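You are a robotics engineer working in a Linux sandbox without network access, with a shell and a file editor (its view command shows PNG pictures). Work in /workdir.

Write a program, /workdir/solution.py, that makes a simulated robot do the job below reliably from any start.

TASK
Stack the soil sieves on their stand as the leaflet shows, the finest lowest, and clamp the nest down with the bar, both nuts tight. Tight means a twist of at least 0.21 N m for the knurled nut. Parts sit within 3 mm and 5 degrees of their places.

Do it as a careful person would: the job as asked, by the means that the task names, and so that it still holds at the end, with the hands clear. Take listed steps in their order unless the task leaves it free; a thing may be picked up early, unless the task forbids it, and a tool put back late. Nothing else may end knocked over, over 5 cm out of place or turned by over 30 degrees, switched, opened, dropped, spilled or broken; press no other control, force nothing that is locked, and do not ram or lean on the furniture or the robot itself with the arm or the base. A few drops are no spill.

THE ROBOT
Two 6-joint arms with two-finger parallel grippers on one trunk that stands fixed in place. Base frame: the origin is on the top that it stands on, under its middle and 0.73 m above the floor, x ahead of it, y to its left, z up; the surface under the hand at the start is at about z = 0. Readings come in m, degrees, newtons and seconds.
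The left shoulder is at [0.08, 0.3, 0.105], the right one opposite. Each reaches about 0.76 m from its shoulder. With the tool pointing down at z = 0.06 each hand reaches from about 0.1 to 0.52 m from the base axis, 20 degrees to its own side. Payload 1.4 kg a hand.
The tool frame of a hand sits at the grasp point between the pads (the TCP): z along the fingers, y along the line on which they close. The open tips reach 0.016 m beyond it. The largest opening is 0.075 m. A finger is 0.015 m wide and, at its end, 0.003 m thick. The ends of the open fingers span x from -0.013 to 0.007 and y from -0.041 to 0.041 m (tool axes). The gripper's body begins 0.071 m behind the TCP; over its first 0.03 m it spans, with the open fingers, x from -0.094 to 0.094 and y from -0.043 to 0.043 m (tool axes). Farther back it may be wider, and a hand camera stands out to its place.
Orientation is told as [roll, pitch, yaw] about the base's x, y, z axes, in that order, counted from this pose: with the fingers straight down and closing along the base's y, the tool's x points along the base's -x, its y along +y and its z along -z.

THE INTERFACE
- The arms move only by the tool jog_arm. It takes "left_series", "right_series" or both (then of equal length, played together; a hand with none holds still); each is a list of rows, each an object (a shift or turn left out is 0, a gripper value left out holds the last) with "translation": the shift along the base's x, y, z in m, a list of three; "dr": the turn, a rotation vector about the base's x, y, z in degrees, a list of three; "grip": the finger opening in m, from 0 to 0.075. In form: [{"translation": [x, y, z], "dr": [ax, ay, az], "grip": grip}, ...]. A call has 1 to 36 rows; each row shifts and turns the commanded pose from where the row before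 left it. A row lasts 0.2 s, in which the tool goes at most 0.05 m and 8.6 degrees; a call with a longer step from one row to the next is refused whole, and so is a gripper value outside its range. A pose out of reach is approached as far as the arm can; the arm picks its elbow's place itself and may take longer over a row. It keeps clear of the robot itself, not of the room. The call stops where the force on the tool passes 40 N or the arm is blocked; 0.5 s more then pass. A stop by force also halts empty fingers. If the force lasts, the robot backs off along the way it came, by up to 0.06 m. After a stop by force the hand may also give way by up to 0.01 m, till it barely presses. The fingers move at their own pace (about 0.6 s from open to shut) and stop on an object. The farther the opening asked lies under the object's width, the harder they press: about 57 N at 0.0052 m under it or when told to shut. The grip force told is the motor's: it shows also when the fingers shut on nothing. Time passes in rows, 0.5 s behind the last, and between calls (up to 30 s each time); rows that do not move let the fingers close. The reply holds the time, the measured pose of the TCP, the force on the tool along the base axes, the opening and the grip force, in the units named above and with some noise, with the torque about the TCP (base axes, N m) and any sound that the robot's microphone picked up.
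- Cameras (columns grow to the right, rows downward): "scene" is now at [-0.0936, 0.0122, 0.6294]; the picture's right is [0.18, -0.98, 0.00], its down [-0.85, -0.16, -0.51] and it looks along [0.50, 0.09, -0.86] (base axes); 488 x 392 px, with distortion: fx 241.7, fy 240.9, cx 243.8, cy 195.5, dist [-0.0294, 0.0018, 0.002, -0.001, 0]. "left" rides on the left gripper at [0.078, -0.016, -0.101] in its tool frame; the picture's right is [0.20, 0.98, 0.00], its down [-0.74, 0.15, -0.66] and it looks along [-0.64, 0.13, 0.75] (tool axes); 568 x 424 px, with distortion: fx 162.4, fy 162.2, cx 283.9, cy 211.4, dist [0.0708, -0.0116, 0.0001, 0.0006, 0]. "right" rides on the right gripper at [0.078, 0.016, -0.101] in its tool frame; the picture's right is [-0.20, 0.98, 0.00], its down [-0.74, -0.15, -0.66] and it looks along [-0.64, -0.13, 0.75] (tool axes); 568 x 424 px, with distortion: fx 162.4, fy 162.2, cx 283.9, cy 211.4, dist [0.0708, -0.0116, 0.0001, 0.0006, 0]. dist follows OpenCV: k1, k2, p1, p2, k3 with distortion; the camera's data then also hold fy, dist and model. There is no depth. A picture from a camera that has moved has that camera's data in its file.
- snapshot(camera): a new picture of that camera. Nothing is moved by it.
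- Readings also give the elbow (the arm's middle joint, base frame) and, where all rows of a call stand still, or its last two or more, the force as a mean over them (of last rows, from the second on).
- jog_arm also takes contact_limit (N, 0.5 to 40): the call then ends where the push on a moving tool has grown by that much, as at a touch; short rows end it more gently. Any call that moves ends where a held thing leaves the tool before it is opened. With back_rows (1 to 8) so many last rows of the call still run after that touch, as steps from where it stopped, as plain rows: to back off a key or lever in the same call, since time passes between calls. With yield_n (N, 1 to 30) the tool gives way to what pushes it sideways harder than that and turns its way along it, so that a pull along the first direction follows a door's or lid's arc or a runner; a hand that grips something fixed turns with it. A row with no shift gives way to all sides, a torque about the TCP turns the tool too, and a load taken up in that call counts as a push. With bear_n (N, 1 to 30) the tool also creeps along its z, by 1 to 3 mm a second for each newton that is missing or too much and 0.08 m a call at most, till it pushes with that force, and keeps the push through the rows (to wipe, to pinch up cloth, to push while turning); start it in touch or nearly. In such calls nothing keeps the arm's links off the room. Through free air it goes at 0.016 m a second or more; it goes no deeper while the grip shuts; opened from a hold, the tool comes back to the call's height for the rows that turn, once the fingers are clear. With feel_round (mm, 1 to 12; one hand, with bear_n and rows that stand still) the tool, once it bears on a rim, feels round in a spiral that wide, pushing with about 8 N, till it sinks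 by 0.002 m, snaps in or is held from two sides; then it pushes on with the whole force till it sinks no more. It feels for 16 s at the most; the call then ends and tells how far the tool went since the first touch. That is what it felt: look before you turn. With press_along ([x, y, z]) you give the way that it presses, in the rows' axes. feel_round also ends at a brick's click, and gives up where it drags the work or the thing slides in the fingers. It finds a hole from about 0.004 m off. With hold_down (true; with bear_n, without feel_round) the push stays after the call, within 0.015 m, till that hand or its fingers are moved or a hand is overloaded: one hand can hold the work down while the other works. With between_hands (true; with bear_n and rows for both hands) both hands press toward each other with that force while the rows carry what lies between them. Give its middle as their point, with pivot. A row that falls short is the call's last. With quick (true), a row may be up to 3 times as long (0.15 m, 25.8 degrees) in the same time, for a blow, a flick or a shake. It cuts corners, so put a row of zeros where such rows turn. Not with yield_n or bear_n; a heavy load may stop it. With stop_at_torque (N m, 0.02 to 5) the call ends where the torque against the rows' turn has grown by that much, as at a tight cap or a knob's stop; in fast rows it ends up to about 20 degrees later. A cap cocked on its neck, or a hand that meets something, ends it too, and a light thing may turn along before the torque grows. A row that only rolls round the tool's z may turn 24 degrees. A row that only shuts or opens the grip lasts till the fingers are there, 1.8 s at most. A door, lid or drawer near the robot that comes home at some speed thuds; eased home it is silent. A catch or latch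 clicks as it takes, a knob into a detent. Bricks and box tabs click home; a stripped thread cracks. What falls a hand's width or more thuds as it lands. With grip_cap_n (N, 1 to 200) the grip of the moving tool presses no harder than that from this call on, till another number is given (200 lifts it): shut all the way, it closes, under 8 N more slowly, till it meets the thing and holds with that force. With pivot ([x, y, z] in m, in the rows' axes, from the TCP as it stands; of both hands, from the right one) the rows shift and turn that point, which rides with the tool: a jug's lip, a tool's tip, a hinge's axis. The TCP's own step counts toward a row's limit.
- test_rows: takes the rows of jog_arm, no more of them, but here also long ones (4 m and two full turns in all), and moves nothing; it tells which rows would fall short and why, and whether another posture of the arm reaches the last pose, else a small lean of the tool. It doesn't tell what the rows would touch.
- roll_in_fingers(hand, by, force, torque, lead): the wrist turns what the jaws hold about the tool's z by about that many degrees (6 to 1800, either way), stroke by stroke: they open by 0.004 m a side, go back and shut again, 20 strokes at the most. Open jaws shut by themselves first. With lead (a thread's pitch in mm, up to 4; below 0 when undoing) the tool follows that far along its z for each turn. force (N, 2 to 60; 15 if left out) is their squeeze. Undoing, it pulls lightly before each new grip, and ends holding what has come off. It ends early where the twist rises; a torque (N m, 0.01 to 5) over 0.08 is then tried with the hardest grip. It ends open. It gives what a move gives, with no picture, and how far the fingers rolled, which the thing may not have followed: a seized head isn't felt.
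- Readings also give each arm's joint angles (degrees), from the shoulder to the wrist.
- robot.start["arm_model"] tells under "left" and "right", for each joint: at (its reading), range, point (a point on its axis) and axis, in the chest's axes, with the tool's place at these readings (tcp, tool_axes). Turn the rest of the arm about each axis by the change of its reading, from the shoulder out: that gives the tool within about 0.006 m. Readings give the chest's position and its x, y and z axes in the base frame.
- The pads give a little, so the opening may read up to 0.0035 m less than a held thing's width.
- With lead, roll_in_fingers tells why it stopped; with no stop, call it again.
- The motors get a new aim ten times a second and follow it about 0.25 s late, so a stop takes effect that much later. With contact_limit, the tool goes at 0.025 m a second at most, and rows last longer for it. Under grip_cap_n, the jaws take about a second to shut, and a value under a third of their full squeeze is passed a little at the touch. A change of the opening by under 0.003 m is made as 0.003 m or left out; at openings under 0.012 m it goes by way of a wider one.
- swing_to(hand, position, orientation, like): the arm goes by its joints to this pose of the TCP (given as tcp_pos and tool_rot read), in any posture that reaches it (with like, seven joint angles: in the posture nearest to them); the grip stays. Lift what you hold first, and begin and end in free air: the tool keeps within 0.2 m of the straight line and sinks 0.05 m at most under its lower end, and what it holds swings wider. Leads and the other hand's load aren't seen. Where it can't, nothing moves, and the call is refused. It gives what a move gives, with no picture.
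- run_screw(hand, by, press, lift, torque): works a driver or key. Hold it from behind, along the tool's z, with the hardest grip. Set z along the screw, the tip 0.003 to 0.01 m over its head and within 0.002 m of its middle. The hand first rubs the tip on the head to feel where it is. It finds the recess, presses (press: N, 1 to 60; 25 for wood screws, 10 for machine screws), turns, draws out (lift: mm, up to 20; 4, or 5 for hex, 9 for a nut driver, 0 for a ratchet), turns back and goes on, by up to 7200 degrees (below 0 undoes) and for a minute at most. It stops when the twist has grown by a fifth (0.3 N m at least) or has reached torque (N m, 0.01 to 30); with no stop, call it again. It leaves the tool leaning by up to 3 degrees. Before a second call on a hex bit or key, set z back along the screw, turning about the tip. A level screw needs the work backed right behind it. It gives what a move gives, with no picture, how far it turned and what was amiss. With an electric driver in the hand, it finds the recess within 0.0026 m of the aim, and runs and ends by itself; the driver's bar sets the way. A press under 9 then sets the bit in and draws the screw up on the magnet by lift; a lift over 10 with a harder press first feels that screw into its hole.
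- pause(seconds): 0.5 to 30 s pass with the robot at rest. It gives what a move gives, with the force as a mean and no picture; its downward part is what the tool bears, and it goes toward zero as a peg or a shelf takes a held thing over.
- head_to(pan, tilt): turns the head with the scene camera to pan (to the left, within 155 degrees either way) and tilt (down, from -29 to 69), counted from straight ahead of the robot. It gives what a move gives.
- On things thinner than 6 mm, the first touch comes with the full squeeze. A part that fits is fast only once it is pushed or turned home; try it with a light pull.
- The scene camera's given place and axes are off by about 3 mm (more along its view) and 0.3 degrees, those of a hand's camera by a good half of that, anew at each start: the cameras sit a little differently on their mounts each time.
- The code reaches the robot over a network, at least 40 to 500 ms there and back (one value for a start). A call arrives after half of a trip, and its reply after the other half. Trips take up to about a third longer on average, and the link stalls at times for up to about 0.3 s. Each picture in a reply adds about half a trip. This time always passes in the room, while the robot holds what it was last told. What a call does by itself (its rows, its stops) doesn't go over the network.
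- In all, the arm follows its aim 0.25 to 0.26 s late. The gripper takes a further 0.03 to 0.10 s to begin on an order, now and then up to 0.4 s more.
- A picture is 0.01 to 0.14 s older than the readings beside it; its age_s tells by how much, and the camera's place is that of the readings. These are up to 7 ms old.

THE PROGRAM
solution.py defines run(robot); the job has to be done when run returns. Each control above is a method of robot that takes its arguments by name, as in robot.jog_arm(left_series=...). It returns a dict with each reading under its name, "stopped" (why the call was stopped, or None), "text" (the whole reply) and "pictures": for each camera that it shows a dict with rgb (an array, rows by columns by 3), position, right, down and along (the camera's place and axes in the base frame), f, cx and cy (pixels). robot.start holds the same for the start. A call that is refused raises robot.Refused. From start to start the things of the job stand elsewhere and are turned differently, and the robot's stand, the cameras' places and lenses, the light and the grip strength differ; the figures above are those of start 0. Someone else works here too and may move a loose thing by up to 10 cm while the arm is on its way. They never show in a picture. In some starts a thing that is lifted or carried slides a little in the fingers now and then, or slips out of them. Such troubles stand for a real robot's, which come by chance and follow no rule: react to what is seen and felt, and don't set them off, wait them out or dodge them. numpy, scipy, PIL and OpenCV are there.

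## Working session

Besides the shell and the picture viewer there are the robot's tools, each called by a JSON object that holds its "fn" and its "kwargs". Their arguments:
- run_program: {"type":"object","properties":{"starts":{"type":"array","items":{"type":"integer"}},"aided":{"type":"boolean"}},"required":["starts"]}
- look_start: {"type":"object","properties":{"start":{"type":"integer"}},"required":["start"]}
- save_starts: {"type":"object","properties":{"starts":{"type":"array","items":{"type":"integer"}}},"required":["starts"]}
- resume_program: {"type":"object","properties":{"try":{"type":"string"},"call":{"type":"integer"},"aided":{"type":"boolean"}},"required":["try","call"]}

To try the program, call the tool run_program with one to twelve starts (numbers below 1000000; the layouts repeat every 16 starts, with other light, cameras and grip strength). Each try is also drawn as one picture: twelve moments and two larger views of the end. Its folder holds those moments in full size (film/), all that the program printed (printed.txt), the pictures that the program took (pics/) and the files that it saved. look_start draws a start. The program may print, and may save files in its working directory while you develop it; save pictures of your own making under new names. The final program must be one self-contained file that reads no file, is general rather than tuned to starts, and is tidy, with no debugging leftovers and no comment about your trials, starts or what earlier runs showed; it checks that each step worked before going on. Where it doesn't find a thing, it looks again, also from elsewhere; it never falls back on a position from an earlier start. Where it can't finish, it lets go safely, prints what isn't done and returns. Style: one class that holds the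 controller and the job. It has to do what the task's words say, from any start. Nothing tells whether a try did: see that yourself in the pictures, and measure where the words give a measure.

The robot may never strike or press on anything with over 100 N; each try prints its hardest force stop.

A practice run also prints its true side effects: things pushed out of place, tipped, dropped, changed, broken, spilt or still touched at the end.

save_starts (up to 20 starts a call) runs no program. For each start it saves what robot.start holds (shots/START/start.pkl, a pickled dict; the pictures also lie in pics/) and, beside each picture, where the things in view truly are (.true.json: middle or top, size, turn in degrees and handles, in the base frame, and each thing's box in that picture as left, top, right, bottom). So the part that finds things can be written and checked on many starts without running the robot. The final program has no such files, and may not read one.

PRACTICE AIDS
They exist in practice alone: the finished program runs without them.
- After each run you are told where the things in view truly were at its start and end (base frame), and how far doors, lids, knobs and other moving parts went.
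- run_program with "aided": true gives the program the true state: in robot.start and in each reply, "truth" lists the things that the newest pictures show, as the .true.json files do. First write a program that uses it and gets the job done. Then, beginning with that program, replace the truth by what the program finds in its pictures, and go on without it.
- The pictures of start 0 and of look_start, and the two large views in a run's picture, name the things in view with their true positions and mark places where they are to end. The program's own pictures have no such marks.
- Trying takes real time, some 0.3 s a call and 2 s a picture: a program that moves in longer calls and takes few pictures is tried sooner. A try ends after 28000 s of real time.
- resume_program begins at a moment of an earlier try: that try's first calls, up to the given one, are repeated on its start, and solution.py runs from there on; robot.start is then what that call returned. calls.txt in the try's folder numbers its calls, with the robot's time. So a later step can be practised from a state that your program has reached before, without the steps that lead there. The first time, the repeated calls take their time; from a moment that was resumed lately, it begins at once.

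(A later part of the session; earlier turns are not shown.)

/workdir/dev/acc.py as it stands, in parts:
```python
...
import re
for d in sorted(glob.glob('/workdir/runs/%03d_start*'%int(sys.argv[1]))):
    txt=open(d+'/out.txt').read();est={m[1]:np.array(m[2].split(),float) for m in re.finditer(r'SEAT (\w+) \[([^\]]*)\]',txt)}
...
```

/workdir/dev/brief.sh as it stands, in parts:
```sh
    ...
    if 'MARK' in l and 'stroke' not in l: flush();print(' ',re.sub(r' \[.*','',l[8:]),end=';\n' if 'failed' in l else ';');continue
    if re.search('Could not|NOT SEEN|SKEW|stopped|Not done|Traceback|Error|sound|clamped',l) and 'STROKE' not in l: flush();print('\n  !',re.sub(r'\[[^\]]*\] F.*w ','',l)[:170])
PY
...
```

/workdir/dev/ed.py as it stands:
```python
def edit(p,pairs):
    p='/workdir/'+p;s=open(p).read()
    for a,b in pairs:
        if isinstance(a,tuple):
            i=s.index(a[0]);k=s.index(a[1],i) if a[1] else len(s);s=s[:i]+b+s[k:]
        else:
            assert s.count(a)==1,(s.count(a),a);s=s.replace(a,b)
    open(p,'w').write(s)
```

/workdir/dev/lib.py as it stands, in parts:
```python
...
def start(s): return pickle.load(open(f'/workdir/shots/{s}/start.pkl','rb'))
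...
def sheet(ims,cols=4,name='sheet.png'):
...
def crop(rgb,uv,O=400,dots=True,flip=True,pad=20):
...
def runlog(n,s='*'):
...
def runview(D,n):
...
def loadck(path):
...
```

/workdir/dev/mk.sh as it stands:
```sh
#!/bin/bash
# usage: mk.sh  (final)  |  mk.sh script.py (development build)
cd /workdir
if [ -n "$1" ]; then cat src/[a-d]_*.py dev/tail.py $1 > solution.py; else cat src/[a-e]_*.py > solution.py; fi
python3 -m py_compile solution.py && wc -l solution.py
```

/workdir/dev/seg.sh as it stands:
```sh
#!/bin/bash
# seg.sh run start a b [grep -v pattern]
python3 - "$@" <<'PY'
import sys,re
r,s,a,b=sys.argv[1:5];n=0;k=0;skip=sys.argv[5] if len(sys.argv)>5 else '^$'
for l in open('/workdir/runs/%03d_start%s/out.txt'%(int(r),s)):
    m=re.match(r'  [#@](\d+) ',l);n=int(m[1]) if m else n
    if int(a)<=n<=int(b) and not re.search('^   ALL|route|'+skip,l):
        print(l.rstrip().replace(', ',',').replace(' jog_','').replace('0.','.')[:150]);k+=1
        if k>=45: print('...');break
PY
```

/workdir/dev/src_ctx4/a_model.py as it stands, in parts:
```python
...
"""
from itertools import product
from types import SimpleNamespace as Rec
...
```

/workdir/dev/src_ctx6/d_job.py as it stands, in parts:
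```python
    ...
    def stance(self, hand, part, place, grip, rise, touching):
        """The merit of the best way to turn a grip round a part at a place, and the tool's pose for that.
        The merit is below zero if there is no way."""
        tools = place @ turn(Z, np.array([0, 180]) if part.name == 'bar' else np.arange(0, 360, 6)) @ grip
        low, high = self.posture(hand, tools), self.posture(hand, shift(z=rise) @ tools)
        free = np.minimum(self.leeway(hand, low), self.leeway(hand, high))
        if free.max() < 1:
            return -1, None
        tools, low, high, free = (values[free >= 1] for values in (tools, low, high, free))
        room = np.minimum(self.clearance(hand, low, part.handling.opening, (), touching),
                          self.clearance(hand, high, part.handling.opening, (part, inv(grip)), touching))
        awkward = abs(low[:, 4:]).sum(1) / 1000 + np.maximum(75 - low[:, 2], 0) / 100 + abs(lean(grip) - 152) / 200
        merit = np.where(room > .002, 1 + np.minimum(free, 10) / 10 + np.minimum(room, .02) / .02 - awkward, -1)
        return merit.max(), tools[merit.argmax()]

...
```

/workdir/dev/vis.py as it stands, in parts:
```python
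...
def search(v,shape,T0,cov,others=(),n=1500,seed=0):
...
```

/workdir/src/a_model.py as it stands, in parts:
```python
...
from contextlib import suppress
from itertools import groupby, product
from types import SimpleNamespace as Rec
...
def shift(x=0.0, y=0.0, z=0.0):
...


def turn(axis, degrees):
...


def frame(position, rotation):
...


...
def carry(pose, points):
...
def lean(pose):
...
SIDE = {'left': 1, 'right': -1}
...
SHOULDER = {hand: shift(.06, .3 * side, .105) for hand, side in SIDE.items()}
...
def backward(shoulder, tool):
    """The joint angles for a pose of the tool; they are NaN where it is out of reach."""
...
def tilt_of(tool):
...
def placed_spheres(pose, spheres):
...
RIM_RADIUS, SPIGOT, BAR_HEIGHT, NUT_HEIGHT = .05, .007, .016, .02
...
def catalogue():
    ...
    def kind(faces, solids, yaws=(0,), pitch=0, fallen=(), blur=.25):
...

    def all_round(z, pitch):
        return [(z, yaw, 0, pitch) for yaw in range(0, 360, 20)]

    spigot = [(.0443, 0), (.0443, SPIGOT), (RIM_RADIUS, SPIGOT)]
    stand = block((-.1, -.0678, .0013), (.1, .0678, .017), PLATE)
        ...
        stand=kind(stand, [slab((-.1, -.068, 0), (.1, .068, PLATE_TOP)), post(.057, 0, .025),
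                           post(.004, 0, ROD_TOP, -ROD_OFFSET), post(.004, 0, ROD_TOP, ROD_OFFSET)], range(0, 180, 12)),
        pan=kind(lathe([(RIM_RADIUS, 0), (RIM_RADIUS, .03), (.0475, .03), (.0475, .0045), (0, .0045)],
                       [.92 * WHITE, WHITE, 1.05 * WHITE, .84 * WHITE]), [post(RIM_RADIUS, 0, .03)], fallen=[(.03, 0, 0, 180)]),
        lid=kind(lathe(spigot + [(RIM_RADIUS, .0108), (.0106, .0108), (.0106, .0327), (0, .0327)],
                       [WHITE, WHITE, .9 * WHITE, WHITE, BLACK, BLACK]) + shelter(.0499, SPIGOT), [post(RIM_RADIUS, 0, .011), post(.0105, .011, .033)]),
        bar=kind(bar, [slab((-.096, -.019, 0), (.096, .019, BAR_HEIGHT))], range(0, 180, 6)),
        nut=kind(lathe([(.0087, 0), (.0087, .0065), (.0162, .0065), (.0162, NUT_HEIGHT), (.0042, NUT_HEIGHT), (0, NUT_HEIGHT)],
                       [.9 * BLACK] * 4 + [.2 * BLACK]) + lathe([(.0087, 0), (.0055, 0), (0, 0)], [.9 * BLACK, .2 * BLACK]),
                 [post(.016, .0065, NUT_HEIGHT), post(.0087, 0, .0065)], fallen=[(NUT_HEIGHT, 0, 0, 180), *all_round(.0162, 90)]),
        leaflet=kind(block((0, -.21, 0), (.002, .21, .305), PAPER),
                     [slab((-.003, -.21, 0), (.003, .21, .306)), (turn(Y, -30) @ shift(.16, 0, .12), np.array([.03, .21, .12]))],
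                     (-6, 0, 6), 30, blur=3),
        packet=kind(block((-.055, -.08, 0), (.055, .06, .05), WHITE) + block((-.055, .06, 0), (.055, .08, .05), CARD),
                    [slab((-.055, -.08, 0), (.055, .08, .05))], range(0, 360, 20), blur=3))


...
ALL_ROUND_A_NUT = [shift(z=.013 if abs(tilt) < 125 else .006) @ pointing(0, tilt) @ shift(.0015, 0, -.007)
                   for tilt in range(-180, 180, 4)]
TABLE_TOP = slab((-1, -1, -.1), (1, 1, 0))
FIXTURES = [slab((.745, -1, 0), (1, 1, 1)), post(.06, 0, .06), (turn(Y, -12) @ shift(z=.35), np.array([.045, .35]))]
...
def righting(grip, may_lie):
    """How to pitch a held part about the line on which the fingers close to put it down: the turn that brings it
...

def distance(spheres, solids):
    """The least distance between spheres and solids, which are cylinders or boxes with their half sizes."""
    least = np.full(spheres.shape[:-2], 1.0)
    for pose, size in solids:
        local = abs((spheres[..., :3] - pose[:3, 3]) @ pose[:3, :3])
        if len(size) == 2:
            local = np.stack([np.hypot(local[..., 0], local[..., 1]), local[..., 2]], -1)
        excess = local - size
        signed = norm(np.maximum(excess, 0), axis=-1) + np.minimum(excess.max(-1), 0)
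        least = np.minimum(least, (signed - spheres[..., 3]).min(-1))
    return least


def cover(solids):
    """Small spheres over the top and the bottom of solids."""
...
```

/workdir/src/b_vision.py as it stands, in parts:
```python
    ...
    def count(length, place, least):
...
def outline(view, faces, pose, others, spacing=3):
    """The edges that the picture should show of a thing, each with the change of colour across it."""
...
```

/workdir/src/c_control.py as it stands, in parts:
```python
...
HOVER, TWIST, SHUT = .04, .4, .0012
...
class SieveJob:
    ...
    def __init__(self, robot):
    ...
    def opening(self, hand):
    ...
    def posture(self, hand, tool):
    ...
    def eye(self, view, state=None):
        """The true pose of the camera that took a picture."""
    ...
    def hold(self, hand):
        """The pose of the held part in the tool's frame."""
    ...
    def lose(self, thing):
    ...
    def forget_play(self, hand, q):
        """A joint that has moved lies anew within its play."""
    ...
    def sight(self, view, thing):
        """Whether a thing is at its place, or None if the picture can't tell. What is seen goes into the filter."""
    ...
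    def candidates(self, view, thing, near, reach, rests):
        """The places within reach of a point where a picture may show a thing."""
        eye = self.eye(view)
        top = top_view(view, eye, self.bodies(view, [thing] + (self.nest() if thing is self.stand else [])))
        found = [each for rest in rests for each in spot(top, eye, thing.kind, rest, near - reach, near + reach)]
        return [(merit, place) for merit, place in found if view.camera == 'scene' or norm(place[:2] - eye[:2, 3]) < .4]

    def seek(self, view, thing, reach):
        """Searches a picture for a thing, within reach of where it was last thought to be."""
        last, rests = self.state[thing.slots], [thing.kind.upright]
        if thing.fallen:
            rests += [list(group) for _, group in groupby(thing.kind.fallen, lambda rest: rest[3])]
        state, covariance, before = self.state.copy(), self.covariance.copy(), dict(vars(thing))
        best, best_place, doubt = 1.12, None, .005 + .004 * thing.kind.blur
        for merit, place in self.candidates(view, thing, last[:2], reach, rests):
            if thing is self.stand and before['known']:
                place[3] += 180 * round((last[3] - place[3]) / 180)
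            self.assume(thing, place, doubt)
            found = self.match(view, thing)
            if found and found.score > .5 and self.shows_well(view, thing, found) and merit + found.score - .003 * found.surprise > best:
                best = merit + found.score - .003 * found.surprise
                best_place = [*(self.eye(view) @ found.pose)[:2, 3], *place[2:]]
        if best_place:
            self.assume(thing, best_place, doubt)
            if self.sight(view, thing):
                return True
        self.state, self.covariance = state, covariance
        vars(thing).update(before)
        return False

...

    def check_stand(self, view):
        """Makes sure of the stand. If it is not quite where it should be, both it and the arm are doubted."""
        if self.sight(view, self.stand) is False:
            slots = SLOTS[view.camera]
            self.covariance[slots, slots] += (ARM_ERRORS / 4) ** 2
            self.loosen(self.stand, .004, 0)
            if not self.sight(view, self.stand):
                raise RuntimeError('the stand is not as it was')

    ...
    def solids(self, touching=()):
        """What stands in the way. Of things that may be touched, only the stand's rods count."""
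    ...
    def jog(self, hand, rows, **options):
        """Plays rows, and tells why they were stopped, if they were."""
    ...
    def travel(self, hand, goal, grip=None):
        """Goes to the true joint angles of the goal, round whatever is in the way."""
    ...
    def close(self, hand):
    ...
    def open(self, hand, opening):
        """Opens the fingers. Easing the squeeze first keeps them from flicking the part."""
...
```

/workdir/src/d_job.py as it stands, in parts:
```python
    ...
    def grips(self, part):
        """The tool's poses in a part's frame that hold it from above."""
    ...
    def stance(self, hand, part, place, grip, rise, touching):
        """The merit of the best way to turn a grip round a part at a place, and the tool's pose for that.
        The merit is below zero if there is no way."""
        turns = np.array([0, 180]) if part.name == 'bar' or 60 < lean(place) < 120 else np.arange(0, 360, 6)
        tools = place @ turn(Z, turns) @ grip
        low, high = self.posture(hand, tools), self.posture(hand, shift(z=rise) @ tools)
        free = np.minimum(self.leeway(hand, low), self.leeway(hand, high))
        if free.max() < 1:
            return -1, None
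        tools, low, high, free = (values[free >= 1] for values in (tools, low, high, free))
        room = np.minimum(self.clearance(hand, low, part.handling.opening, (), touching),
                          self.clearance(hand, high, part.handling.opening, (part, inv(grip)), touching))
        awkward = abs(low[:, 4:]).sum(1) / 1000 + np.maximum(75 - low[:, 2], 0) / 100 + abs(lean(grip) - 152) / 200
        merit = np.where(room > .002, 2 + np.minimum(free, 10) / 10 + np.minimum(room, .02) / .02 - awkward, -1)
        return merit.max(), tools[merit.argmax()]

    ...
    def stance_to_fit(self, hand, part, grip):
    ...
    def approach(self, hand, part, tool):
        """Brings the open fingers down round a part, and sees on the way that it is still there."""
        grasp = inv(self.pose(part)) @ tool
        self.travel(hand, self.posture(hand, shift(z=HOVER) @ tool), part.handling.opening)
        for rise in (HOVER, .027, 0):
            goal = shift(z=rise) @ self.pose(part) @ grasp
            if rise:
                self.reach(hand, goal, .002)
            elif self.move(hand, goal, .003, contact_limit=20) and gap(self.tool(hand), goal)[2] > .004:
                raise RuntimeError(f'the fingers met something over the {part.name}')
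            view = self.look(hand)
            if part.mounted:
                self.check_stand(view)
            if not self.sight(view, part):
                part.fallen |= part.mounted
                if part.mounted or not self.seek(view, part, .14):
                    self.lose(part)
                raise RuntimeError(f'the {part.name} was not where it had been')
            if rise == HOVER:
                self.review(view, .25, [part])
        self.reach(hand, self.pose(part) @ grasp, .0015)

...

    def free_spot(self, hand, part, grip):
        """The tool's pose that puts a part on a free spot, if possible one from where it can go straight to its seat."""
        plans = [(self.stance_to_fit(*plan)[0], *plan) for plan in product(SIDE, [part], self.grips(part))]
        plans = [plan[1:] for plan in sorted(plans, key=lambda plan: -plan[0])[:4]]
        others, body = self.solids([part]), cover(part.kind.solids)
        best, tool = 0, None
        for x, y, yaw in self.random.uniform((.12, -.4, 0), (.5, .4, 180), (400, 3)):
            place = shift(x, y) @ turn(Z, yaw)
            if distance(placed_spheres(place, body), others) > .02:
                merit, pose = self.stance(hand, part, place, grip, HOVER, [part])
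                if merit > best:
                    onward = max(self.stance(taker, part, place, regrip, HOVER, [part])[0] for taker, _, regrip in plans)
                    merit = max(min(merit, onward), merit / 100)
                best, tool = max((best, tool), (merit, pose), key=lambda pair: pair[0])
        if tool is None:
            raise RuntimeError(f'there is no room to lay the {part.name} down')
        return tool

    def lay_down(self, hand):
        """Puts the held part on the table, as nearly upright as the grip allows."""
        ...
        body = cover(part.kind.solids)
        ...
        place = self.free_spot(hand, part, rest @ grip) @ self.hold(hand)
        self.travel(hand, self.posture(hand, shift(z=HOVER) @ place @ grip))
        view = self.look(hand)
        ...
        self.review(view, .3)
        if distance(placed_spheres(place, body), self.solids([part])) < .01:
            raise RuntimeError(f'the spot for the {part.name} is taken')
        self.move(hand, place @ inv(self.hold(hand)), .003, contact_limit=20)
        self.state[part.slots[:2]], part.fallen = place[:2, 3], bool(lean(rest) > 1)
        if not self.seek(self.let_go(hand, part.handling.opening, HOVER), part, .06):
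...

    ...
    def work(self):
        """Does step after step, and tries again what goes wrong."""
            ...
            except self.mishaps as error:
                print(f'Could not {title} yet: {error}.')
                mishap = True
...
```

View /workdir/dev/sheet.png

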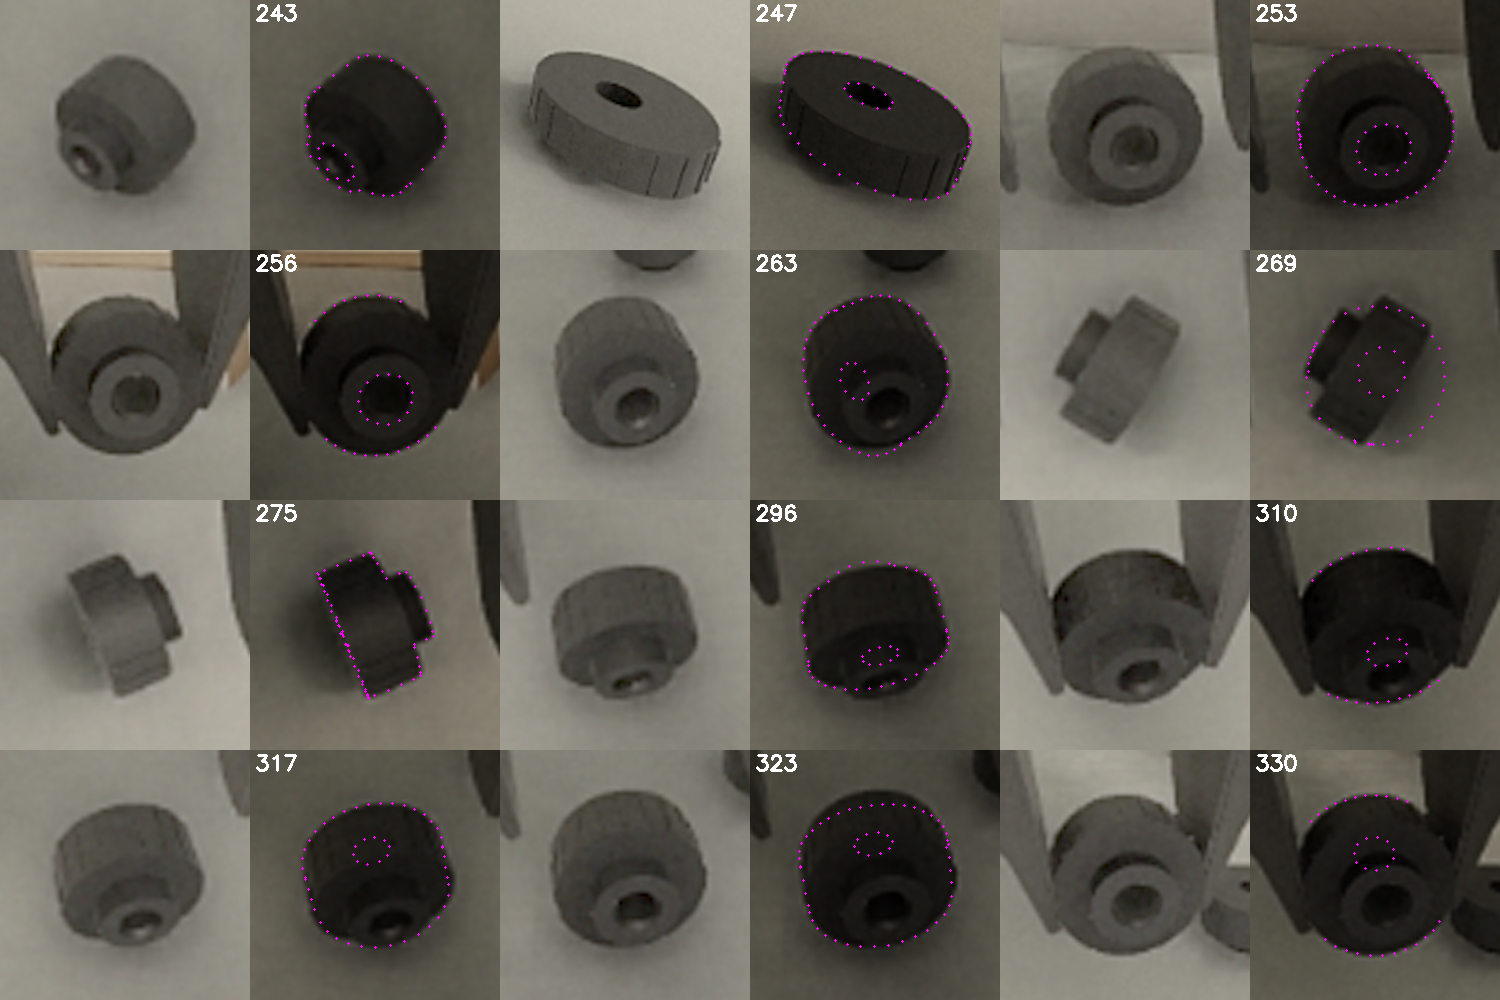

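```bash
cd /workdir; cat > /tmp/e4.py <<'EOF'
exec(open('/workdir/dev/ed.py').read())
edit('src/a_model.py',[
("from itertools import groupby, product","from itertools import product"),
("""    def all_round(z, pitch):
        return [(z, yaw, 0, pitch) for yaw in range(0, 360, 20)]

""",""),
("fallen=[(NUT_HEIGHT, 0, 0, 180), *all_round(.0162, 90)]","fallen=[(NUT_HEIGHT, 0, 0, 180), *((.0162, yaw, 0, 90) for yaw in range(0, 360, 24))]"),
("TABLE_TOP = slab","UPENDING = [grip for grip in ALL_ROUND_A_NUT if round(tilt_of(grip)) in (-44, 64)]\nTABLE_TOP = slab"),
("def distance(spheres, solids):",'''def resting(kind, grip, pitch):
    """The pose in which a part touches the table when pitched about the line on which the fingers close."""
    pose = frame((0, 0, 0), Rotation.from_rotvec(-pitch * grip[:3, 1], degrees=True))
    return shift(z=-carry(pose, cover(kind.solids)[:, :3])[:, 2].min()) @ pose


def distance(spheres, solids):'''),
])
edit('src/c_control.py',[
("""        return [(merit, place) for merit, place in found if view.camera == 'scene' or norm(place[:2] - eye[:2, 3]) < .4]
""","""        return sorted((each for each in found if view.camera == 'scene' or norm(each[1][:2] - eye[:2, 3]) < .4), reverse=True)[:20]
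"""),
("""        last, rests = self.state[thing.slots], [thing.kind.upright]
        if thing.fallen:
            rests += [list(group) for _, group in groupby(thing.kind.fallen, lambda rest: rest[3])]
""","""        last, rests = self.state[thing.slots], [thing.kind.upright] + [[rest] for rest in thing.kind.fallen if thing.fallen]
"""),
("    def check_stand(self, view):",'''    def confirm(self, view, part):
        """Whether a part lies as thought. A fallen nut looks much alike from many sides, so it is sought anew."""
        if part.mounted or not part.fallen or part not in self.nuts:
            return self.sight(view, part)
        axis = self.pose(part)[:3, 2]
        return self.seek(view, part, .03) and axis @ self.pose(part)[:3, 2] > .9

    def check_stand(self, view):'''),
])
edit('src/d_job.py',[
("""        turns = np.array([0, 180]) if part.name == 'bar' or 60 < lean(place) < 120 else np.arange(0, 360, 6)
        tools = place @ turn(Z, turns) @ grip
""","""        tools = place @ turn(Z, np.array([0, 180]) if part.name == 'bar' else np.arange(0, 360, 6)) @ grip
        if part in self.nuts and 8 < lean(place) < 172:
            tools = tools[np.argsort(abs(tools[:, 2, 1]))[:2]]
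"""),
("""            if not self.sight(view, part):
                part.fallen |=""","""            if not (self.confirm if rise == HOVER else self.sight)(view, part):
                part.fallen |="""),
(("    def free_spot(self","        self.travel(hand, self.posture(hand, shift(z=HOVER) @ place @ grip))"),
'''    def free_spot(self, hand, part, held, settled):
        """A free place for a part that is held in one pose and will settle in another: if possible a place
        from where a hand can take it to its seat or, if it is a nut on its side, set it upright."""
        grip, others, body = inv(self.hold(hand)), self.solids([part]), cover(part.kind.solids)
        plans = sorted(product(SIDE, self.grips(part)), key=lambda plan: -self.stance_to_fit(plan[0], part, plan[1])[0])[:4]
        if lean(settled) > 60:
            plans = list(product(SIDE, UPENDING))
        best, tool = 0, None
        for x, y, yaw in self.random.uniform((.12, -.4, 0), (.5, .4, 360), (500, 3)):
            place = shift(x, y) @ turn(Z, yaw)
            if distance(placed_spheres(place @ held, body), others) > .02:
                merit, pose = self.stance(hand, part, place @ held, grip, HOVER, [part])
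                if merit > best:
                    onward = max(self.stance(taker, part, place @ settled, regrip, HOVER, [part])[0] for taker, regrip in plans)
                    merit = max(min(merit, onward), merit / 100)
                best, tool = max((best, tool), (merit, pose), key=lambda pair: pair[0])
        if tool is None:
            raise RuntimeError(f'there is no room to lay the {part.name} down')
        return tool @ inv(grip)

    def lay_down(self, hand):
        """Puts the held part on the table, as nearly upright as the grip allows."""
        part, grip = self.loads[hand].thing, inv(self.hold(hand))
        rest, left = righting(grip, part in self.nuts)
        place = self.free_spot(hand, part, resting(part.kind, grip, rest + left), resting(part.kind, grip, rest))
'''),
("placed_spheres(place, body), self.solids([part])) < .01","placed_spheres(place, cover(part.kind.solids)), self.solids([part])) < .01"),
("bool(lean(rest) > 1)","bool(lean(place) > 1)"),
])
EOF
python3 /tmp/e4.py; cat > /tmp/ns.py <<'EOF'
exec(open('/workdir/dev/lib.py').read())
D=runlog(30);j=loadck('/workdir/runs/030_start33/ck_238.pkl');t=j.nuts[0];ims=[]
for n in (243,251,253,263,269,275,281,296,301,305,317,321,323,337):
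    v=runview(D,n);F=[F for F in D.fits if F['n']==n and F.get('name')=='sight nut 1'][-1]
    v.q=backward(SHOULDER[v.camera],v.pose@inv(j.mounts[v.camera]));j.now=v.o['last'];j.forget_play(v.camera,v.q)
    j.lose(t);t.fallen=True;j.state[t.slots[:2]]=(F['eye']@F['f']['pose'])[:2,3];t0=time.time()
    sc=[];m=j.match
    def mm(view,th):
        f=m(view,th)
        if f: sc.append((round(f.score,2),(j.eye(view)@f.pose)[:3,2]))
        return f
    j.match=mm;ok=j.seek(v,t,.06);del j.match
    a=j.pose(t)[:3,2];tr=[b for b in v.o['truth'] if 'nut' in b['name'] and abs(b['centre'][1]+.453)+abs(b['centre'][0]-.45)>.01][0]
    print(n,ok,'%.1fs'%(time.time()-t0),sc[-1][0],'rival',max([s for s,b in sc if a@b<.85]+[0]),j.state[t.slots[3:]].round(),tr['tilt'],tr['yaw'])
    e=outline(v,t.kind.faces,inv(j.eye(v))@j.pose(t),());ims.append(crop(v.rgb,e.pixels,200,True,pad=24));ims[-1]=(255*(ims[-1]/255.)**.55).astype(np.uint8)
sheet(ims,7)
EOF
OMP_NUM_THREADS=1 python3 /tmp/ns.py
```

```text
243 True 3.0s 0.91 rival 0.71 [316.  -0.  90.] 90 -134.0
251 True 3.1s 0.9 rival 0.85 [315.  -0.  89.] 90 -134.0
253 True 3.2s 0.87 rival 0.84 [315.   0.  89.] 90 -134.0
263 True 3.1s 0.9 rival 0.84 [343.  -0.  90.] 90 -106.0
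269 True 3.1s 0.93 rival 0.55 [-16.  -0.  91.] 90 -106.0
275 True 3.1s 0.74 rival 0.69 [-17.  -0.  93.] 90 -106.0
281 True 3.0s 0.93 rival 0.74 [343.   0.  91.] 90 -106.0
296 True 3.0s 0.93 rival 0.74 [348.   0.  91.] 90 -102.0
301 True 3.0s 0.9 rival 0.77 [348.   0.  91.] 90 -102.0
305 True 3.0s 0.87 rival 0.81 [347.  -0.  90.] 90 -102.0
317 True 2.9s 0.93 rival 0.78 [-13.  -0.  90.] 90 -103.0
321 True 2.9s 0.91 rival 0.82 [-14.   0.  90.] 90 -103.0
323 True 2.9s 0.89 rival 0.85 [346.  -0.  89.] 90 -103.0
337 True 2.7s 0.9 rival 0.89 [  0.  -0. 181.] 180 -62.0
```

View /workdir/dev/sheet.png

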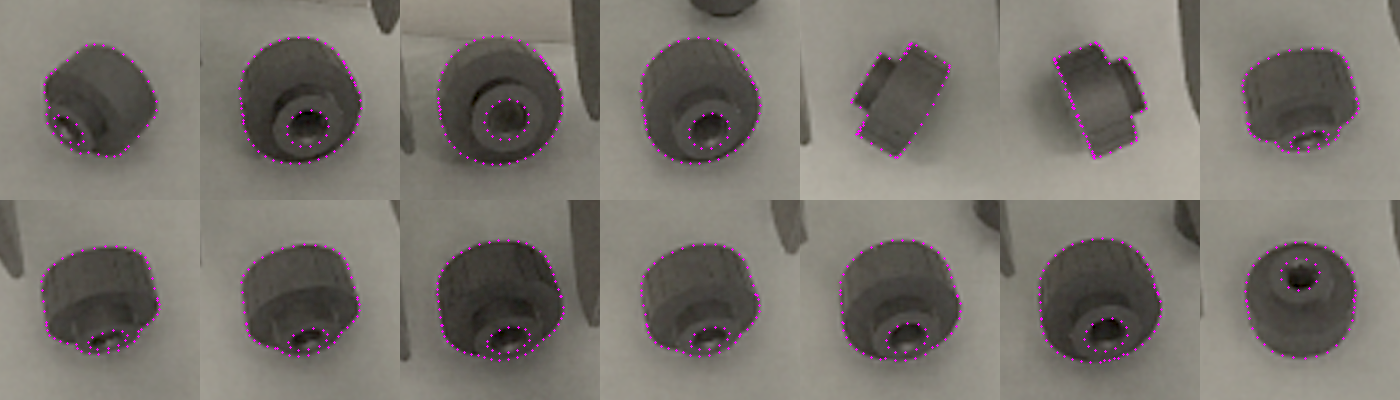

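```bash
cd /workdir; tail -32 runs/030_start33/out.txt | grep -v "^  #\|True \[\|False \[\|^left\|^right" | cut -c1-150 | tail -9; python3 - <<'EOF'
exec(open('/workdir/dev/lib.py').read())
D=runlog(30)
for l in D.log[-8:]:
    for t in l[2].get('truth',[]):
        if 'nut' in t['name'] and t['centre'][2]>.1: print(t)
exec(open('/workdir/dev/ed.py').read())
edit('src/a_model.py',[("(.0087, 0), (.0055, 0), (0, 0)","(.0087, 0), (.0044, 0), (0, 0)")])
EOF
OMP_NUM_THREADS=1 python3 /tmp/ns.py | cut -c1-50 | tr '\n' ';'
```

```text
   MISS at 7: [-0.5  0.6  6.8 -0.1  0.1  0.1]
  @380 r watch nut 1 True sc 0.95 ev 28 su 0.4 d [-0.1  0.1 -0.6 -0.2  0.   0. ] [ 4.  -0.6 18.1] lean 0.3
  @380 r sight stand True sc 0.73 ev 536 su 1.5 d [-0.8 -0.7 -0.2  0.1 -0.2  0. ] [0.3864, -0.0744, 0.0, 98.7589]
   MISS at 0: [ 0.6  0.8  0.3  0.3 -0.2  0.3]
  @382 r sight stand True sc 0.71 ev 315 su 0.9 d [ 0.7 -0.  -0.6  0.  -0.2  0.3] [0.3864, -0.0744, 0.0, 98.7543]
  @386 r sight stand True sc 0.63 ev 232 su 0.7 d [-0.6  0.1  0.3  0.  -0.2  0.1] [0.3864, -0.0744, 0.0, 98.7493]
  @386 r sight nut 1 True sc 0.95 ev 57 su 0.2 d [-0.   0.  -0.9  0.4  0.   0.2] [-0.0786, 0.0001, 0.187, 0.0, 0.1623, -0.46]
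   SEAT nut 1 [-0.6  0.1  0. ] 0.5
== MARK next run down nut 1 386 real 357 [([0.384, -0.078, 0.096], 0)]
{'name': 'knurled nut', 'centre': [0.396, -0.155, 0.197], 'size': [0.032, 0.032, 0.02], 'yaw': 94.0, 'tilt': 0, 'foot_top_z': [0.187, 0.207]}
{'name': 'knurled nut', 'centre': [0.396, -0.155, 0.197], 'size': [0.032, 0.032, 0.02], 'yaw': 94.0, 'tilt': 0, 'foot_top_z': [0.187, 0.207]}
{'name': 'knurled nut', 'centre': [0.396, -0.155, 0.197], 'size': [0.032, 0.032, 0.02], 'yaw': -4.0, 'tilt': 0, 'foot_top_z': [0.187, 0.207]}
{'name': 'knurled nut', 'centre': [0.396, -0.155, 0.197], 'size': [0.032, 0.032, 0.02], 'yaw': -4.0, 'tilt': 0, 'foot_top_z': [0.187, 0.207]}
{'name': 'knurled nut', 'centre': [0.396, -0.155, 0.197], 'size': [0.032, 0.032, 0.02], 'yaw': -4.0, 'tilt': 0, 'foot_top_z': [0.187, 0.207]}
{'name': 'knurled nut', 'centre': [0.396, -0.155, 0.197], 'size': [0.032, 0.032, 0.02], 'yaw': -4.0, 'tilt': 0, 'foot_top_z': [0.187, 0.207]}
{'name': 'knurled nut', 'centre': [0.396, -0.155, 0.197], 'size': [0.032, 0.032, 0.02], 'yaw': -4.0, 'tilt': 0, 'foot_top_z': [0.187, 0.207]}
{'name': 'knurled nut', 'centre': [0.396, -0.155, 0.197], 'size': [0.032, 0.032, 0.02], 'yaw': -4.0, 'tilt': 0, 'foot_top_z': [0.187, 0.207]}
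243 True 2.9s 0.92 rival 0.71 [316.  -0.  91.] 90 ;251 True 3.1s 0.93 rival 0.86 [315.  -1.  92.] 90 ;253 True 3.2s 0.9 rival 0.84 [315.   0.  92.] 90 -;263 True 3.1s 0.93 rival 0.84 [343.  -1.  93.] 90 ;269 True 2.9s 0.93 rival 0.55 [-17.  -0.  91.] 90 ;275 True 2.9s 0.74 rival 0.69 [-17.  -0.  93.] 90 ;281 True 2.9s 0.95 rival 0.74 [-17.   0.  92.] 90 ;296 True 2.8s 0.93 rival 0.74 [348.   0.  92.] 90 ;301 True 2.8s 0.93 rival 0.77 [348.  -0.  92.] 90 ;305 True 2.9s 0.89 rival 0.81 [347.  -1.  92.] 90 ;317 True 2.9s 0.94 rival 0.79 [346.  -0.  91.] 90 ;321 True 2.9s 0.92 rival 0.82 [345.  -0.  92.] 90 ;323 True 3.1s 0.93 rival 0.85 [347.   0.  92.] 90 ;337 True 3.0s 0.95 rival 0.89 [  0.  -1. 177.] 180;
```

```bash
cd /workdir; cat > dev/s3.py <<'EOF'
def chaos(j,p,rate,seed):
    rng=np.random.default_rng(seed);jog=j.jog;count=Counter()
    def wild(hand,rows,**k):
        load=j.loads[hand]
        if load and sys._getframe(2).f_code.co_name=='travel' and sys._getframe(3).f_code.co_name=='hover' and len(rows)>8 and count[load.thing.name]<1 and rng.random()<rate:
            count[load.thing.name]+=1;i=int(rng.integers(0,len(rows)-2));w=j.opening(hand)
            print('DROP',load.thing.name,'row',i,'of',len(rows))
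            rows=[dict(r) for r in rows];rows[i]['grip']=min(w+.012,.075);rows=rows[:i+3];jog(hand,rows,**k);print('   dropped near',j.tool(hand)[:3,3])
            jog(hand,[{'grip':0}]);return 'the held thing left the tool'
        return jog(hand,rows,**k)
    j.jog=wild
    mark=j.mark
    def mk(tag):
        del j.jog,j.mark;mark(tag);j.jog=wild;j.mark=mk
    j.mark=mk
def script(j,p):
    j.__init__(p);chaos(j,p,.6,int(abs(p.start['left_tcp_pos'][0]*1e4+p.start['right_tcp_pos'][2]*1e6)))
    j.until='run down nut 1';j.work()
EOF
dev/mk.sh dev/s3.py; cat > dev/drops.py <<'EOF'
# drops.py run : what became of each dropped part
import sys,re,glob
for d in sorted(glob.glob('/workdir/runs/%03d_start*'%int(sys.argv[1]))):
    print('####',d[14:]);cur=None
    for l in open(d+'/out.txt'):
        l=l.rstrip()
        if l.startswith('DROP'): cur=l.split()[1];print(l,end=' ');first=True
        elif 'dropped near' in l: print(l.strip()[13:],end=' ')
        elif l.startswith('   ALL') and cur and first:
            first=False;A=eval(l[6:]);key={'pan':'sieve ','lid':'sieve ','bar':'clamp','nut':'knurl'}.get(cur,cur[:3])
            print('->',[(c,t) for n,c,t in A if n.startswith(key) and c[2]!=.096])
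        elif 'Could not' in l and 'left the tool' not in l: print('    !',l[10:110])
        elif 'MARK next' in l and cur: print('    done',l.split()[-0:][3:7] and re.sub(r' real.*','',l[13:]));cur=None
        elif re.search('Not done|Traceback|Error',l): print(l[:150])
EOF
```

```text
1611 solution.py
```

{"fn": "run_program", "kwargs": {"starts": [48,49,53,59], "aided": true}}

```text
start 48: the program ran to its end; ended at 752 s after 384 calls; force stops 2, the hardest at 40 N; side effects: none; picture: runs/031_start48/film.png
truly, at the start (base frame, m): sieve stand middle [0.378, 0.066, 0.096], turned 110.0 degrees; sieve pan middle [0.417, -0.164, 0.015], turned -86.0 degrees; blue sieve middle [0.183, 0.515, 0.018], turned -82.0 degrees; green sieve middle [0.264, -0.362, 0.018], turned 160.0 degrees; yellow sieve middle [0.407, 0.345, 0.018], turned -102.0 degrees; red sieve middle [0.18, -0.127, 0.018], turned -139.0 degrees; sieve lid middle [0.156, 0.194, 0.017], turned 94.0 degrees; clamp bar middle [0.501, 0.517, 0.008], turned -153.0 degrees; knurled nut middle [0.623, -0.271, 0.01], turned -139.0 degrees; knurled nut middle [0.386, -0.397, 0.01], turned -16.0 degrees; soil bag packet middle [0.64, -0.4, 0.025], turned -86.0 degrees; sieve leaflet middle [0.624, 0.101, 0.133], turned -90.0 degrees
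truly, at the end (base frame, m): sieve stand middle [0.378, 0.066, 0.096], turned 110.0 degrees; sieve pan middle [0.379, 0.066, 0.033], turned -44.0 degrees; blue sieve middle [0.379, 0.067, 0.059], turned -167.0 degrees; green sieve middle [0.344, 0.401, 0.018], turned -34.0 degrees; yellow sieve middle [0.379, 0.067, 0.087], turned -131.0 degrees; red sieve middle [0.183, -0.142, 0.018], turned -141.0 degrees; sieve lid middle [0.156, 0.194, 0.017], turned 94.0 degrees; clamp bar middle [0.501, 0.517, 0.008], turned -153.0 degrees; knurled nut middle [0.623, -0.271, 0.01], turned -139.0 degrees; knurled nut middle [0.386, -0.397, 0.01], turned -16.0 degrees
real 988 s, 384 calls

start 49: the program ran to its end; ended at 780 s after 344 calls; force stops 0; side effects: none; picture: runs/031_start49/film.png
truly, at the start (base frame, m): sieve stand middle [0.384, -0.078, 0.096], turned 99.0 degrees; sieve pan middle [0.43, -0.332, 0.015], turned -105.0 degrees; blue sieve middle [0.465, 0.389, 0.018], turned 46.0 degrees; green sieve middle [0.245, -0.514, 0.018], turned 92.0 degrees; yellow sieve middle [0.473, 0.174, 0.018], turned -111.0 degrees; red sieve middle [0.246, -0.3, 0.018], turned 92.0 degrees; sieve lid middle [0.124, -0.074, 0.017], turned -95.0 degrees; clamp bar middle [0.21, 0.127, 0.008], turned -177.0 degrees; knurled nut middle [0.414, -0.539, 0.01], turned 101.0 degrees; knurled nut middle [0.45, -0.453, 0.01], turned 92.0 degrees; sieve leaflet middle [0.619, -0.144, 0.133], turned -91.0 degrees; soil bag packet middle [0.64, -0.6, 0.025], turned -86.0 degrees
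truly, at the end (base frame, m): sieve stand middle [0.384, -0.078, 0.096], turned 99.0 degrees; sieve pan middle [0.385, -0.079, 0.033], turned 28.0 degrees; blue sieve middle [0.384, -0.078, 0.059], turned -26.0 degrees; green sieve middle [0.384, -0.077, 0.087], turned -140.0 degrees; yellow sieve middle [0.385, -0.078, 0.115], turned -141.0 degrees; red sieve middle [0.385, -0.077, 0.143], turned 140.0 degrees; sieve lid middle [0.385, -0.077, 0.17], turned -122.0 degrees; clamp bar middle [0.301, -0.124, 0.008], turned 98.0 degrees; knurled nut middle [0.414, -0.539, 0.01], turned 101.0 degrees; knurled nut middle [0.45, -0.453, 0.01], turned 92.0 degrees
real 1028 s, 344 calls

start 53: the program ran to its end; ended at 1158 s after 615 calls; force stops 0; side effects: none; picture: runs/031_start53/film.png
truly, at the start (base frame, m): sieve stand middle [0.296, 0.039, 0.096], turned -17.0 degrees; sieve pan middle [0.423, -0.318, 0.015], turned -96.0 degrees; blue sieve middle [0.255, 0.407, 0.018], turned -90.0 degrees; green sieve middle [0.254, -0.317, 0.018], turned -178.0 degrees; yellow sieve middle [0.419, 0.225, 0.018], turned -81.0 degrees; red sieve middle [0.183, -0.133, 0.018], turned 18.0 degrees; sieve lid middle [0.249, 0.219, 0.017], turned -90.0 degrees; clamp bar middle [0.406, 0.534, 0.008], turned 9.0 degrees; knurled nut middle [0.534, -0.45, 0.01], turned -95.0 degrees; soil bag packet middle [0.64, -0.45, 0.025], turned -86.0 degrees; sieve leaflet middle [0.611, -0.029, 0.133], turned -91.0 degrees
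truly, at the end (base frame, m): sieve stand middle [0.296, 0.039, 0.096], turned -17.0 degrees; sieve pan middle [0.297, 0.039, 0.033], turned -89.0 degrees; blue sieve middle [0.296, 0.039, 0.059], turned -146.0 degrees; green sieve middle [0.297, 0.038, 0.087], turned -152.0 degrees; yellow sieve middle [0.297, 0.039, 0.115], turned -118.0 degrees; red sieve middle [0.296, 0.039, 0.143], turned 43.0 degrees; sieve lid middle [0.415, 0.27, 0.017], turned 65.0 degrees; clamp bar middle [0.406, 0.534, 0.008], turned 9.0 degrees; knurled nut middle [0.212, -0.443, 0.01], turned -140.0 degrees; knurled nut middle [0.534, -0.45, 0.01], turned -95.0 degrees
real 1299 s, 615 calls

start 59: the program ran to its end; ended at 564 s after 327 calls; force stops 0; side effects: none; picture: runs/031_start59/film.png
truly, at the start (base frame, m): sieve stand middle [0.35, -0.032, 0.096], turned 81.0 degrees; sieve pan middle [0.431, -0.224, 0.015], turned -91.0 degrees; blue sieve middle [0.338, 0.396, 0.018], turned 1.0 degrees; green sieve middle [0.339, -0.359, 0.018], turned -99.0 degrees; yellow sieve middle [0.304, 0.152, 0.018], turned -95.0 degrees; red sieve middle [0.182, -0.189, 0.018], turned 143.0 degrees; sieve lid middle [0.164, 0.039, 0.017], turned -68.0 degrees; clamp bar middle [0.536, 0.388, 0.008], turned -69.0 degrees; knurled nut middle [0.489, -0.315, 0.01], turned -127.0 degrees; knurled nut middle [0.607, -0.306, 0.01], turned 14.0 degrees; soil bag packet middle [0.64, -0.5, 0.025], turned -86.0 degrees; sieve leaflet middle [0.62, 0.026, 0.133], turned -89.0 degrees
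truly, at the end (base frame, m): sieve stand middle [0.351, -0.032, 0.096], turned 81.0 degrees; sieve pan middle [0.35, -0.032, 0.033], turned -53.0 degrees; blue sieve middle [0.351, -0.032, 0.059], turned -95.0 degrees; green sieve middle [0.351, -0.032, 0.087], turned -38.0 degrees; yellow sieve middle [0.351, -0.033, 0.115], turned -115.0 degrees; red sieve middle [0.351, -0.032, 0.143], turned 155.0 degrees; sieve lid middle [0.351, -0.032, 0.169], turned -15.0 degrees; clamp bar middle [0.351, -0.033, 0.172], turned -99.0 degrees; knurled nut middle [0.339, -0.109, 0.197], turned -152.0 degrees; knurled nut middle [0.607, -0.306, 0.01], turned 14.0 degrees; sieve leaflet middle [0.62, 0.026, 0.133], turned -89.0 degrees
real 793 s, 327 calls
```

```bash
cd /workdir; python3 dev/drops.py 31 | cut -c1-190 | uniq -c | sed 's/^ *1 //' | head -70
```

```text
#### 031_start48
DROP pan row 1 of 16 [ 0.3126 -0.1045  0.118 ] -> [([0.404, -0.15, 0.015], 0), ([0.156, 0.194, 0.017], 0)]
    ! fit the pan yet: the pan was not where it had been.
    done fit the blue 90
DROP blue row 29 of 33 [0.3384 0.0426 0.0922] -> [([0.304, 0.005, 0.064], 1)]
      2     ! fit the blue yet: the blue is not seen in the fingers.
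    done fit the green 156
DROP green row 5 of 24 [ 0.3362 -0.1006  0.1189] -> [([0.352, -0.218, 0.018], 0)]
    done fit the yellow 206
DROP yellow row 13 of 16 [0.3412 0.0352 0.1485] -> [([0.384, 0.069, 0.118], 20)]
      6     ! fit the yellow yet: the yellow is not seen in the fingers.
    ! fit the yellow yet: the yellow did not stay where it was put.
    ! fit the yellow yet: the yellow is not to be found.
    ! fit the yellow yet: the yellow was not where it had been.
Not done: fit the yellow, fit the red, fit the lid, fit the bar, put on nut 1, run down nut 1, put on nut 2, run down nut 2, tighten nut 1, tighten nu
#### 031_start49
DROP pan row 10 of 26 [ 0.3172 -0.2297  0.103 ] -> [([0.385, -0.281, 0.015], 0), ([0.124, -0.074, 0.017], 0)]
    done fit the blue 79
DROP yellow row 0 of 15 [0.4803 0.0726 0.124 ] -> [([0.474, 0.178, 0.018], 0)]
    done fit the red 185
DROP lid row 2 of 16 [ 0.2419 -0.08    0.1588] -> [([0.385, -0.079, 0.033], 0), ([0.189, -0.068, 0.017], 0)]
    ! fit the lid yet: the right arm was stopped: row 13 (row 13: the arm can't take that pose from this p
    done fit the bar 262
DROP bar row 21 of 27 [ 0.3633 -0.0901  0.2255] -> [([0.294, -0.126, 0.008], 0)]
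    ! fit the bar yet: the fingers met something over the bar.
      8     ! fit the bar yet: the bar is out of reach.
Not done: fit the bar, put on nut 1, run down nut 1, put on nut 2, run down nut 2, tighten nut 1, tighten nut 2
#### 031_start53
DROP blue row 7 of 18 [0.315  0.2315 0.1099] -> [([0.333, 0.272, 0.03], 18)]
    done fit the green 104
DROP green row 9 of 17 [ 0.2808 -0.065   0.1685] -> [([0.306, -0.079, 0.027], 12)]
    done fit the yellow 154
DROP red row 0 of 13 [ 0.2481 -0.0695  0.1412] -> [([0.168, -0.136, 0.018], 0)]
    done fit the lid 238
DROP lid row 14 of 17 [0.2916 0.0451 0.2007] -> [([0.297, 0.039, 0.033], 0), ([0.415, 0.27, 0.017], 180)]
    ! fit the lid yet: the lid was not where it had been.
      2     ! fit the lid yet: the lid is not to be found.
      4     ! fit the lid yet: the lid was not where it had been.
      2     ! fit the lid yet: the lid is not to be found.
Not done: fit the lid, fit the bar, put on nut 1, run down nut 1, put on nut 2, run down nut 2, tighten nut 1, tighten nut 2
#### 031_start59
DROP lid row 10 of 14 [ 0.3498 -0.0353  0.2053] -> [([0.35, -0.032, 0.033], 0), ([-0.01, -0.128, 0.017], 0)]
    done fit the bar 205
DROP bar row 10 of 21 [0.4466 0.0798 0.2129] -> [([0.48, 0.134, 0.008], 0)]
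    done put on nut 1 268
      2     ! put on nut 1 yet: the nut 1 was not where it had been.
```

```bash
cd /workdir; grep -n "DROP\|MARK" runs/031_start48/out.txt | cut -c1-50 | tr '\n' ';' | cut -c1-1500; echo; dev/seg.sh 31 48 222 246 'sight (lid|bar|nut|red|lea|pac)' | cut -c1-170
```

```text
1:== MARK next find the parts 0 real 0 [([0.378, 0;85:== MARK next fit the pan 26 real 132 [([0.378, ;102:DROP pan row 1 of 16;108:== MARK failed 40 real 152 [([0.378, 0.066, 0.;141:== MARK failed 57 real 181 [([0.378, 0.066, 0.;200:== MARK next fit the blue 90 real 232 [([0.378;220:DROP blue row 29 of 33;226:== MARK failed 106 real 265 [([0.378, 0.066, 0;236:== MARK failed 111 real 272 [([0.378, 0.066, 0;246:== MARK failed 116 real 279 [([0.378, 0.066, 0;314:== MARK next fit the green 156 real 364 [([0.3;332:DROP green row 5 of 24;338:== MARK failed 170 real 387 [([0.378, 0.066, 0;398:== MARK next fit the yellow 206 real 459 [([0.;416:DROP yellow row 13 of 16;422:== MARK failed 220 real 485 [([0.378, 0.066, 0;464:== MARK failed 244 real 540 [([0.378, 0.066, 0;474:== MARK failed 249 real 546 [([0.378, 0.066, 0;484:== MARK failed 254 real 555 [([0.378, 0.066, 0;531:== MARK failed 283 real 636 [([0.378, 0.066, 0;541:== MARK failed 288 real 651 [([0.378, 0.066, 0;551:== MARK failed 293 real 668 [([0.378, 0.066, 0;613:== MARK failed 332 real 791 [([0.378, 0.066, 0;676:== MARK failed 372 real 957 [([0.378, 0.066, 0;

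  #222 l 1 t423.2 [.3375,.0219,.1594] F [-1.8,.2,-.2] T [-.02,.01,.03] w .022 .0
  @223 s sight stand True sc .78 ev 128 su .2 d [-.2 -.1  .1 -.1  .  -.1] [.377,.0697,.0,11.3856]
  #224 l 14 t427.5 [.2919,.2886,.4679] F [-.7,.3,-1.9] T [.0,-.02,.02] w .022 .1
  @225 s sight stand True sc .70 ev 285 su .7 d [-.  -.3  .  -.3 -.1 -.1] [.3771,.0697,.0,11.3911]
  #227 l 12 t432.6 [.3326,.0383,.2182] F [-3.5,3.8,-3.6] T [-.03,-.02,-.03] w .022 .1
  @228 l sight stand True sc .54 ev 516 su .1 d [ .2 -.4 -.2 -.1  .   . ] [.3771,.0697,.0,11.3934]
  @228 l sight yellow True sc .82 ev 246 su 6.3 d [  6.6   6.6   8.4 -14.7  -.2  13.4] [.0022,-.0122,.1016,.0,-19.3169,-4.3896]
  #229 l 12 t436.8 [.2907,.2926,.4637] F [.0,-.1,.4] T [-.04,.02,-.02] w .022 .1
   SEAT yellow [  2.2 -12.2   4.6] 19.8
CHOOSE yellow 0 3.98 left ('tilt 28',array([-.005 ,-.0488, .031 ])) 2.6s
  #230 l 14 t442.7 [.3367,.0285,.162] F [.9,.5,1.7] T [.04,.03,-.02] w .026 .0
  @231 l sight stand True sc .61 ev 410 su .7 d [ 1.2  .1 -.1 -.   .1  .1] [.3771,.0697,.0,11.3995]
  @231 l sight yellow True sc .81 ev 284 su .1 d [ .  -.1 -.3  .2  .   .1] [.0023,-.0121,.1016,.0,-19.3087,-4.5156]
  @231 l sight stand True sc .61 ev 406 su .1 d [ .1  .2 -.1 -.   .1  . ] [.3771,.0697,.0,11.3999]
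  #232 l 3 t445.4 [.3378,.0295,.1467] F [.0,-1.3,1.5] T [.0,.04,-.01] w .026 .0
  @233 l sight stand True sc .62 ev 455 su 1.9 d [ 1.2 -.4 -.3  .1  .2 -.1] [.3771,.0697,.0,11.4051]
  @233 l sight yellow True sc .77 ev 276 su .9 d [ .8 -.2 -.1 -.   .   .1] [.0023,-.0122,.1015,.0,-19.3258,-4.5188]
  #234 l 10 t449.0 [.34,.0278,.1285] F [-4.9,3.3,1.6] T [.06,.16,.0] w .0258 .1   {'contact_limit': 20}
  @235 l sight stand True sc .58 ev 488 su 4.7 d [-.5 -.7 -1.1  .5 -.3 -.6] [.3771,.0697,.0,11.4128]
  @235 l sight yellow True sc .73 ev 262 su 8.3 d [ .1 -.4  2.6  .6  .1  .2] [.0018,-.0127,.1012,.0,-19.356,-4.7503]
  #236 l 3 t451.2 [.341,.0269,.1276] F [-7.2,2.6,15.1] T [.05,.14,-.01] w .0256 .1
  #237 l 3 t452.5 [.3407,.0265,.1268] F [-6.7,2.1,19.9] T [.13,.19,-.01] w .0256 .2
  #238 l 2 t453.6 [.3408,.0262,.125] F [-7.3,2.1,21.1] T [.13,.2,.05] w .0256 .2
  #239 l 1 t454.7 [.3431,.0211,.1268] F [2.2,-3.4,.6] T [.02,-.07,.04] w .0072 .4 stopped in row 1 (left hand): the force on the tool passed its limit
  #240 l 7 t456.8 [.3424,.0225,.1625] F [-.9,-.5,-2.0] T [-.06,-.01,.01] w .0072 .1
  @241 l watch yellow True sc .52 ev 309 su 34.9 d [ -1.6 -35.5   8.2  -.3   .    .4] [36.8 4.  61.3] lean 19.5
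  #242 l 10 t46.7 [.3451,.0289,.1981] F [-2.9,2.2,-3.4] T [-.02,-.08,-.01] w .0072 .0
  @243 l watch yellow False sc .29 ev 307 su .2 d [-.4 -2.1  5.2 -1.8 -.3 -.3] [36.8 4.  61.3] lean .3
Could not fit the yellow yet: the yellow is not seen in the fingers.
== MARK failed 244 real 540 [([.378,.066,.096],0)]
  @245 l watch yellow False sc .28 ev 306 su 1.2 d [-.4 -2.2  5.  -1.5 -.2 -.2] [36.8 4.  61.3] lean .3
  @246 s sight stand True sc .78 ev 181 su .5 d [-.  -.3  .1 -.2 -.1  . ] [.3771,.0697,.0,11.419]
```

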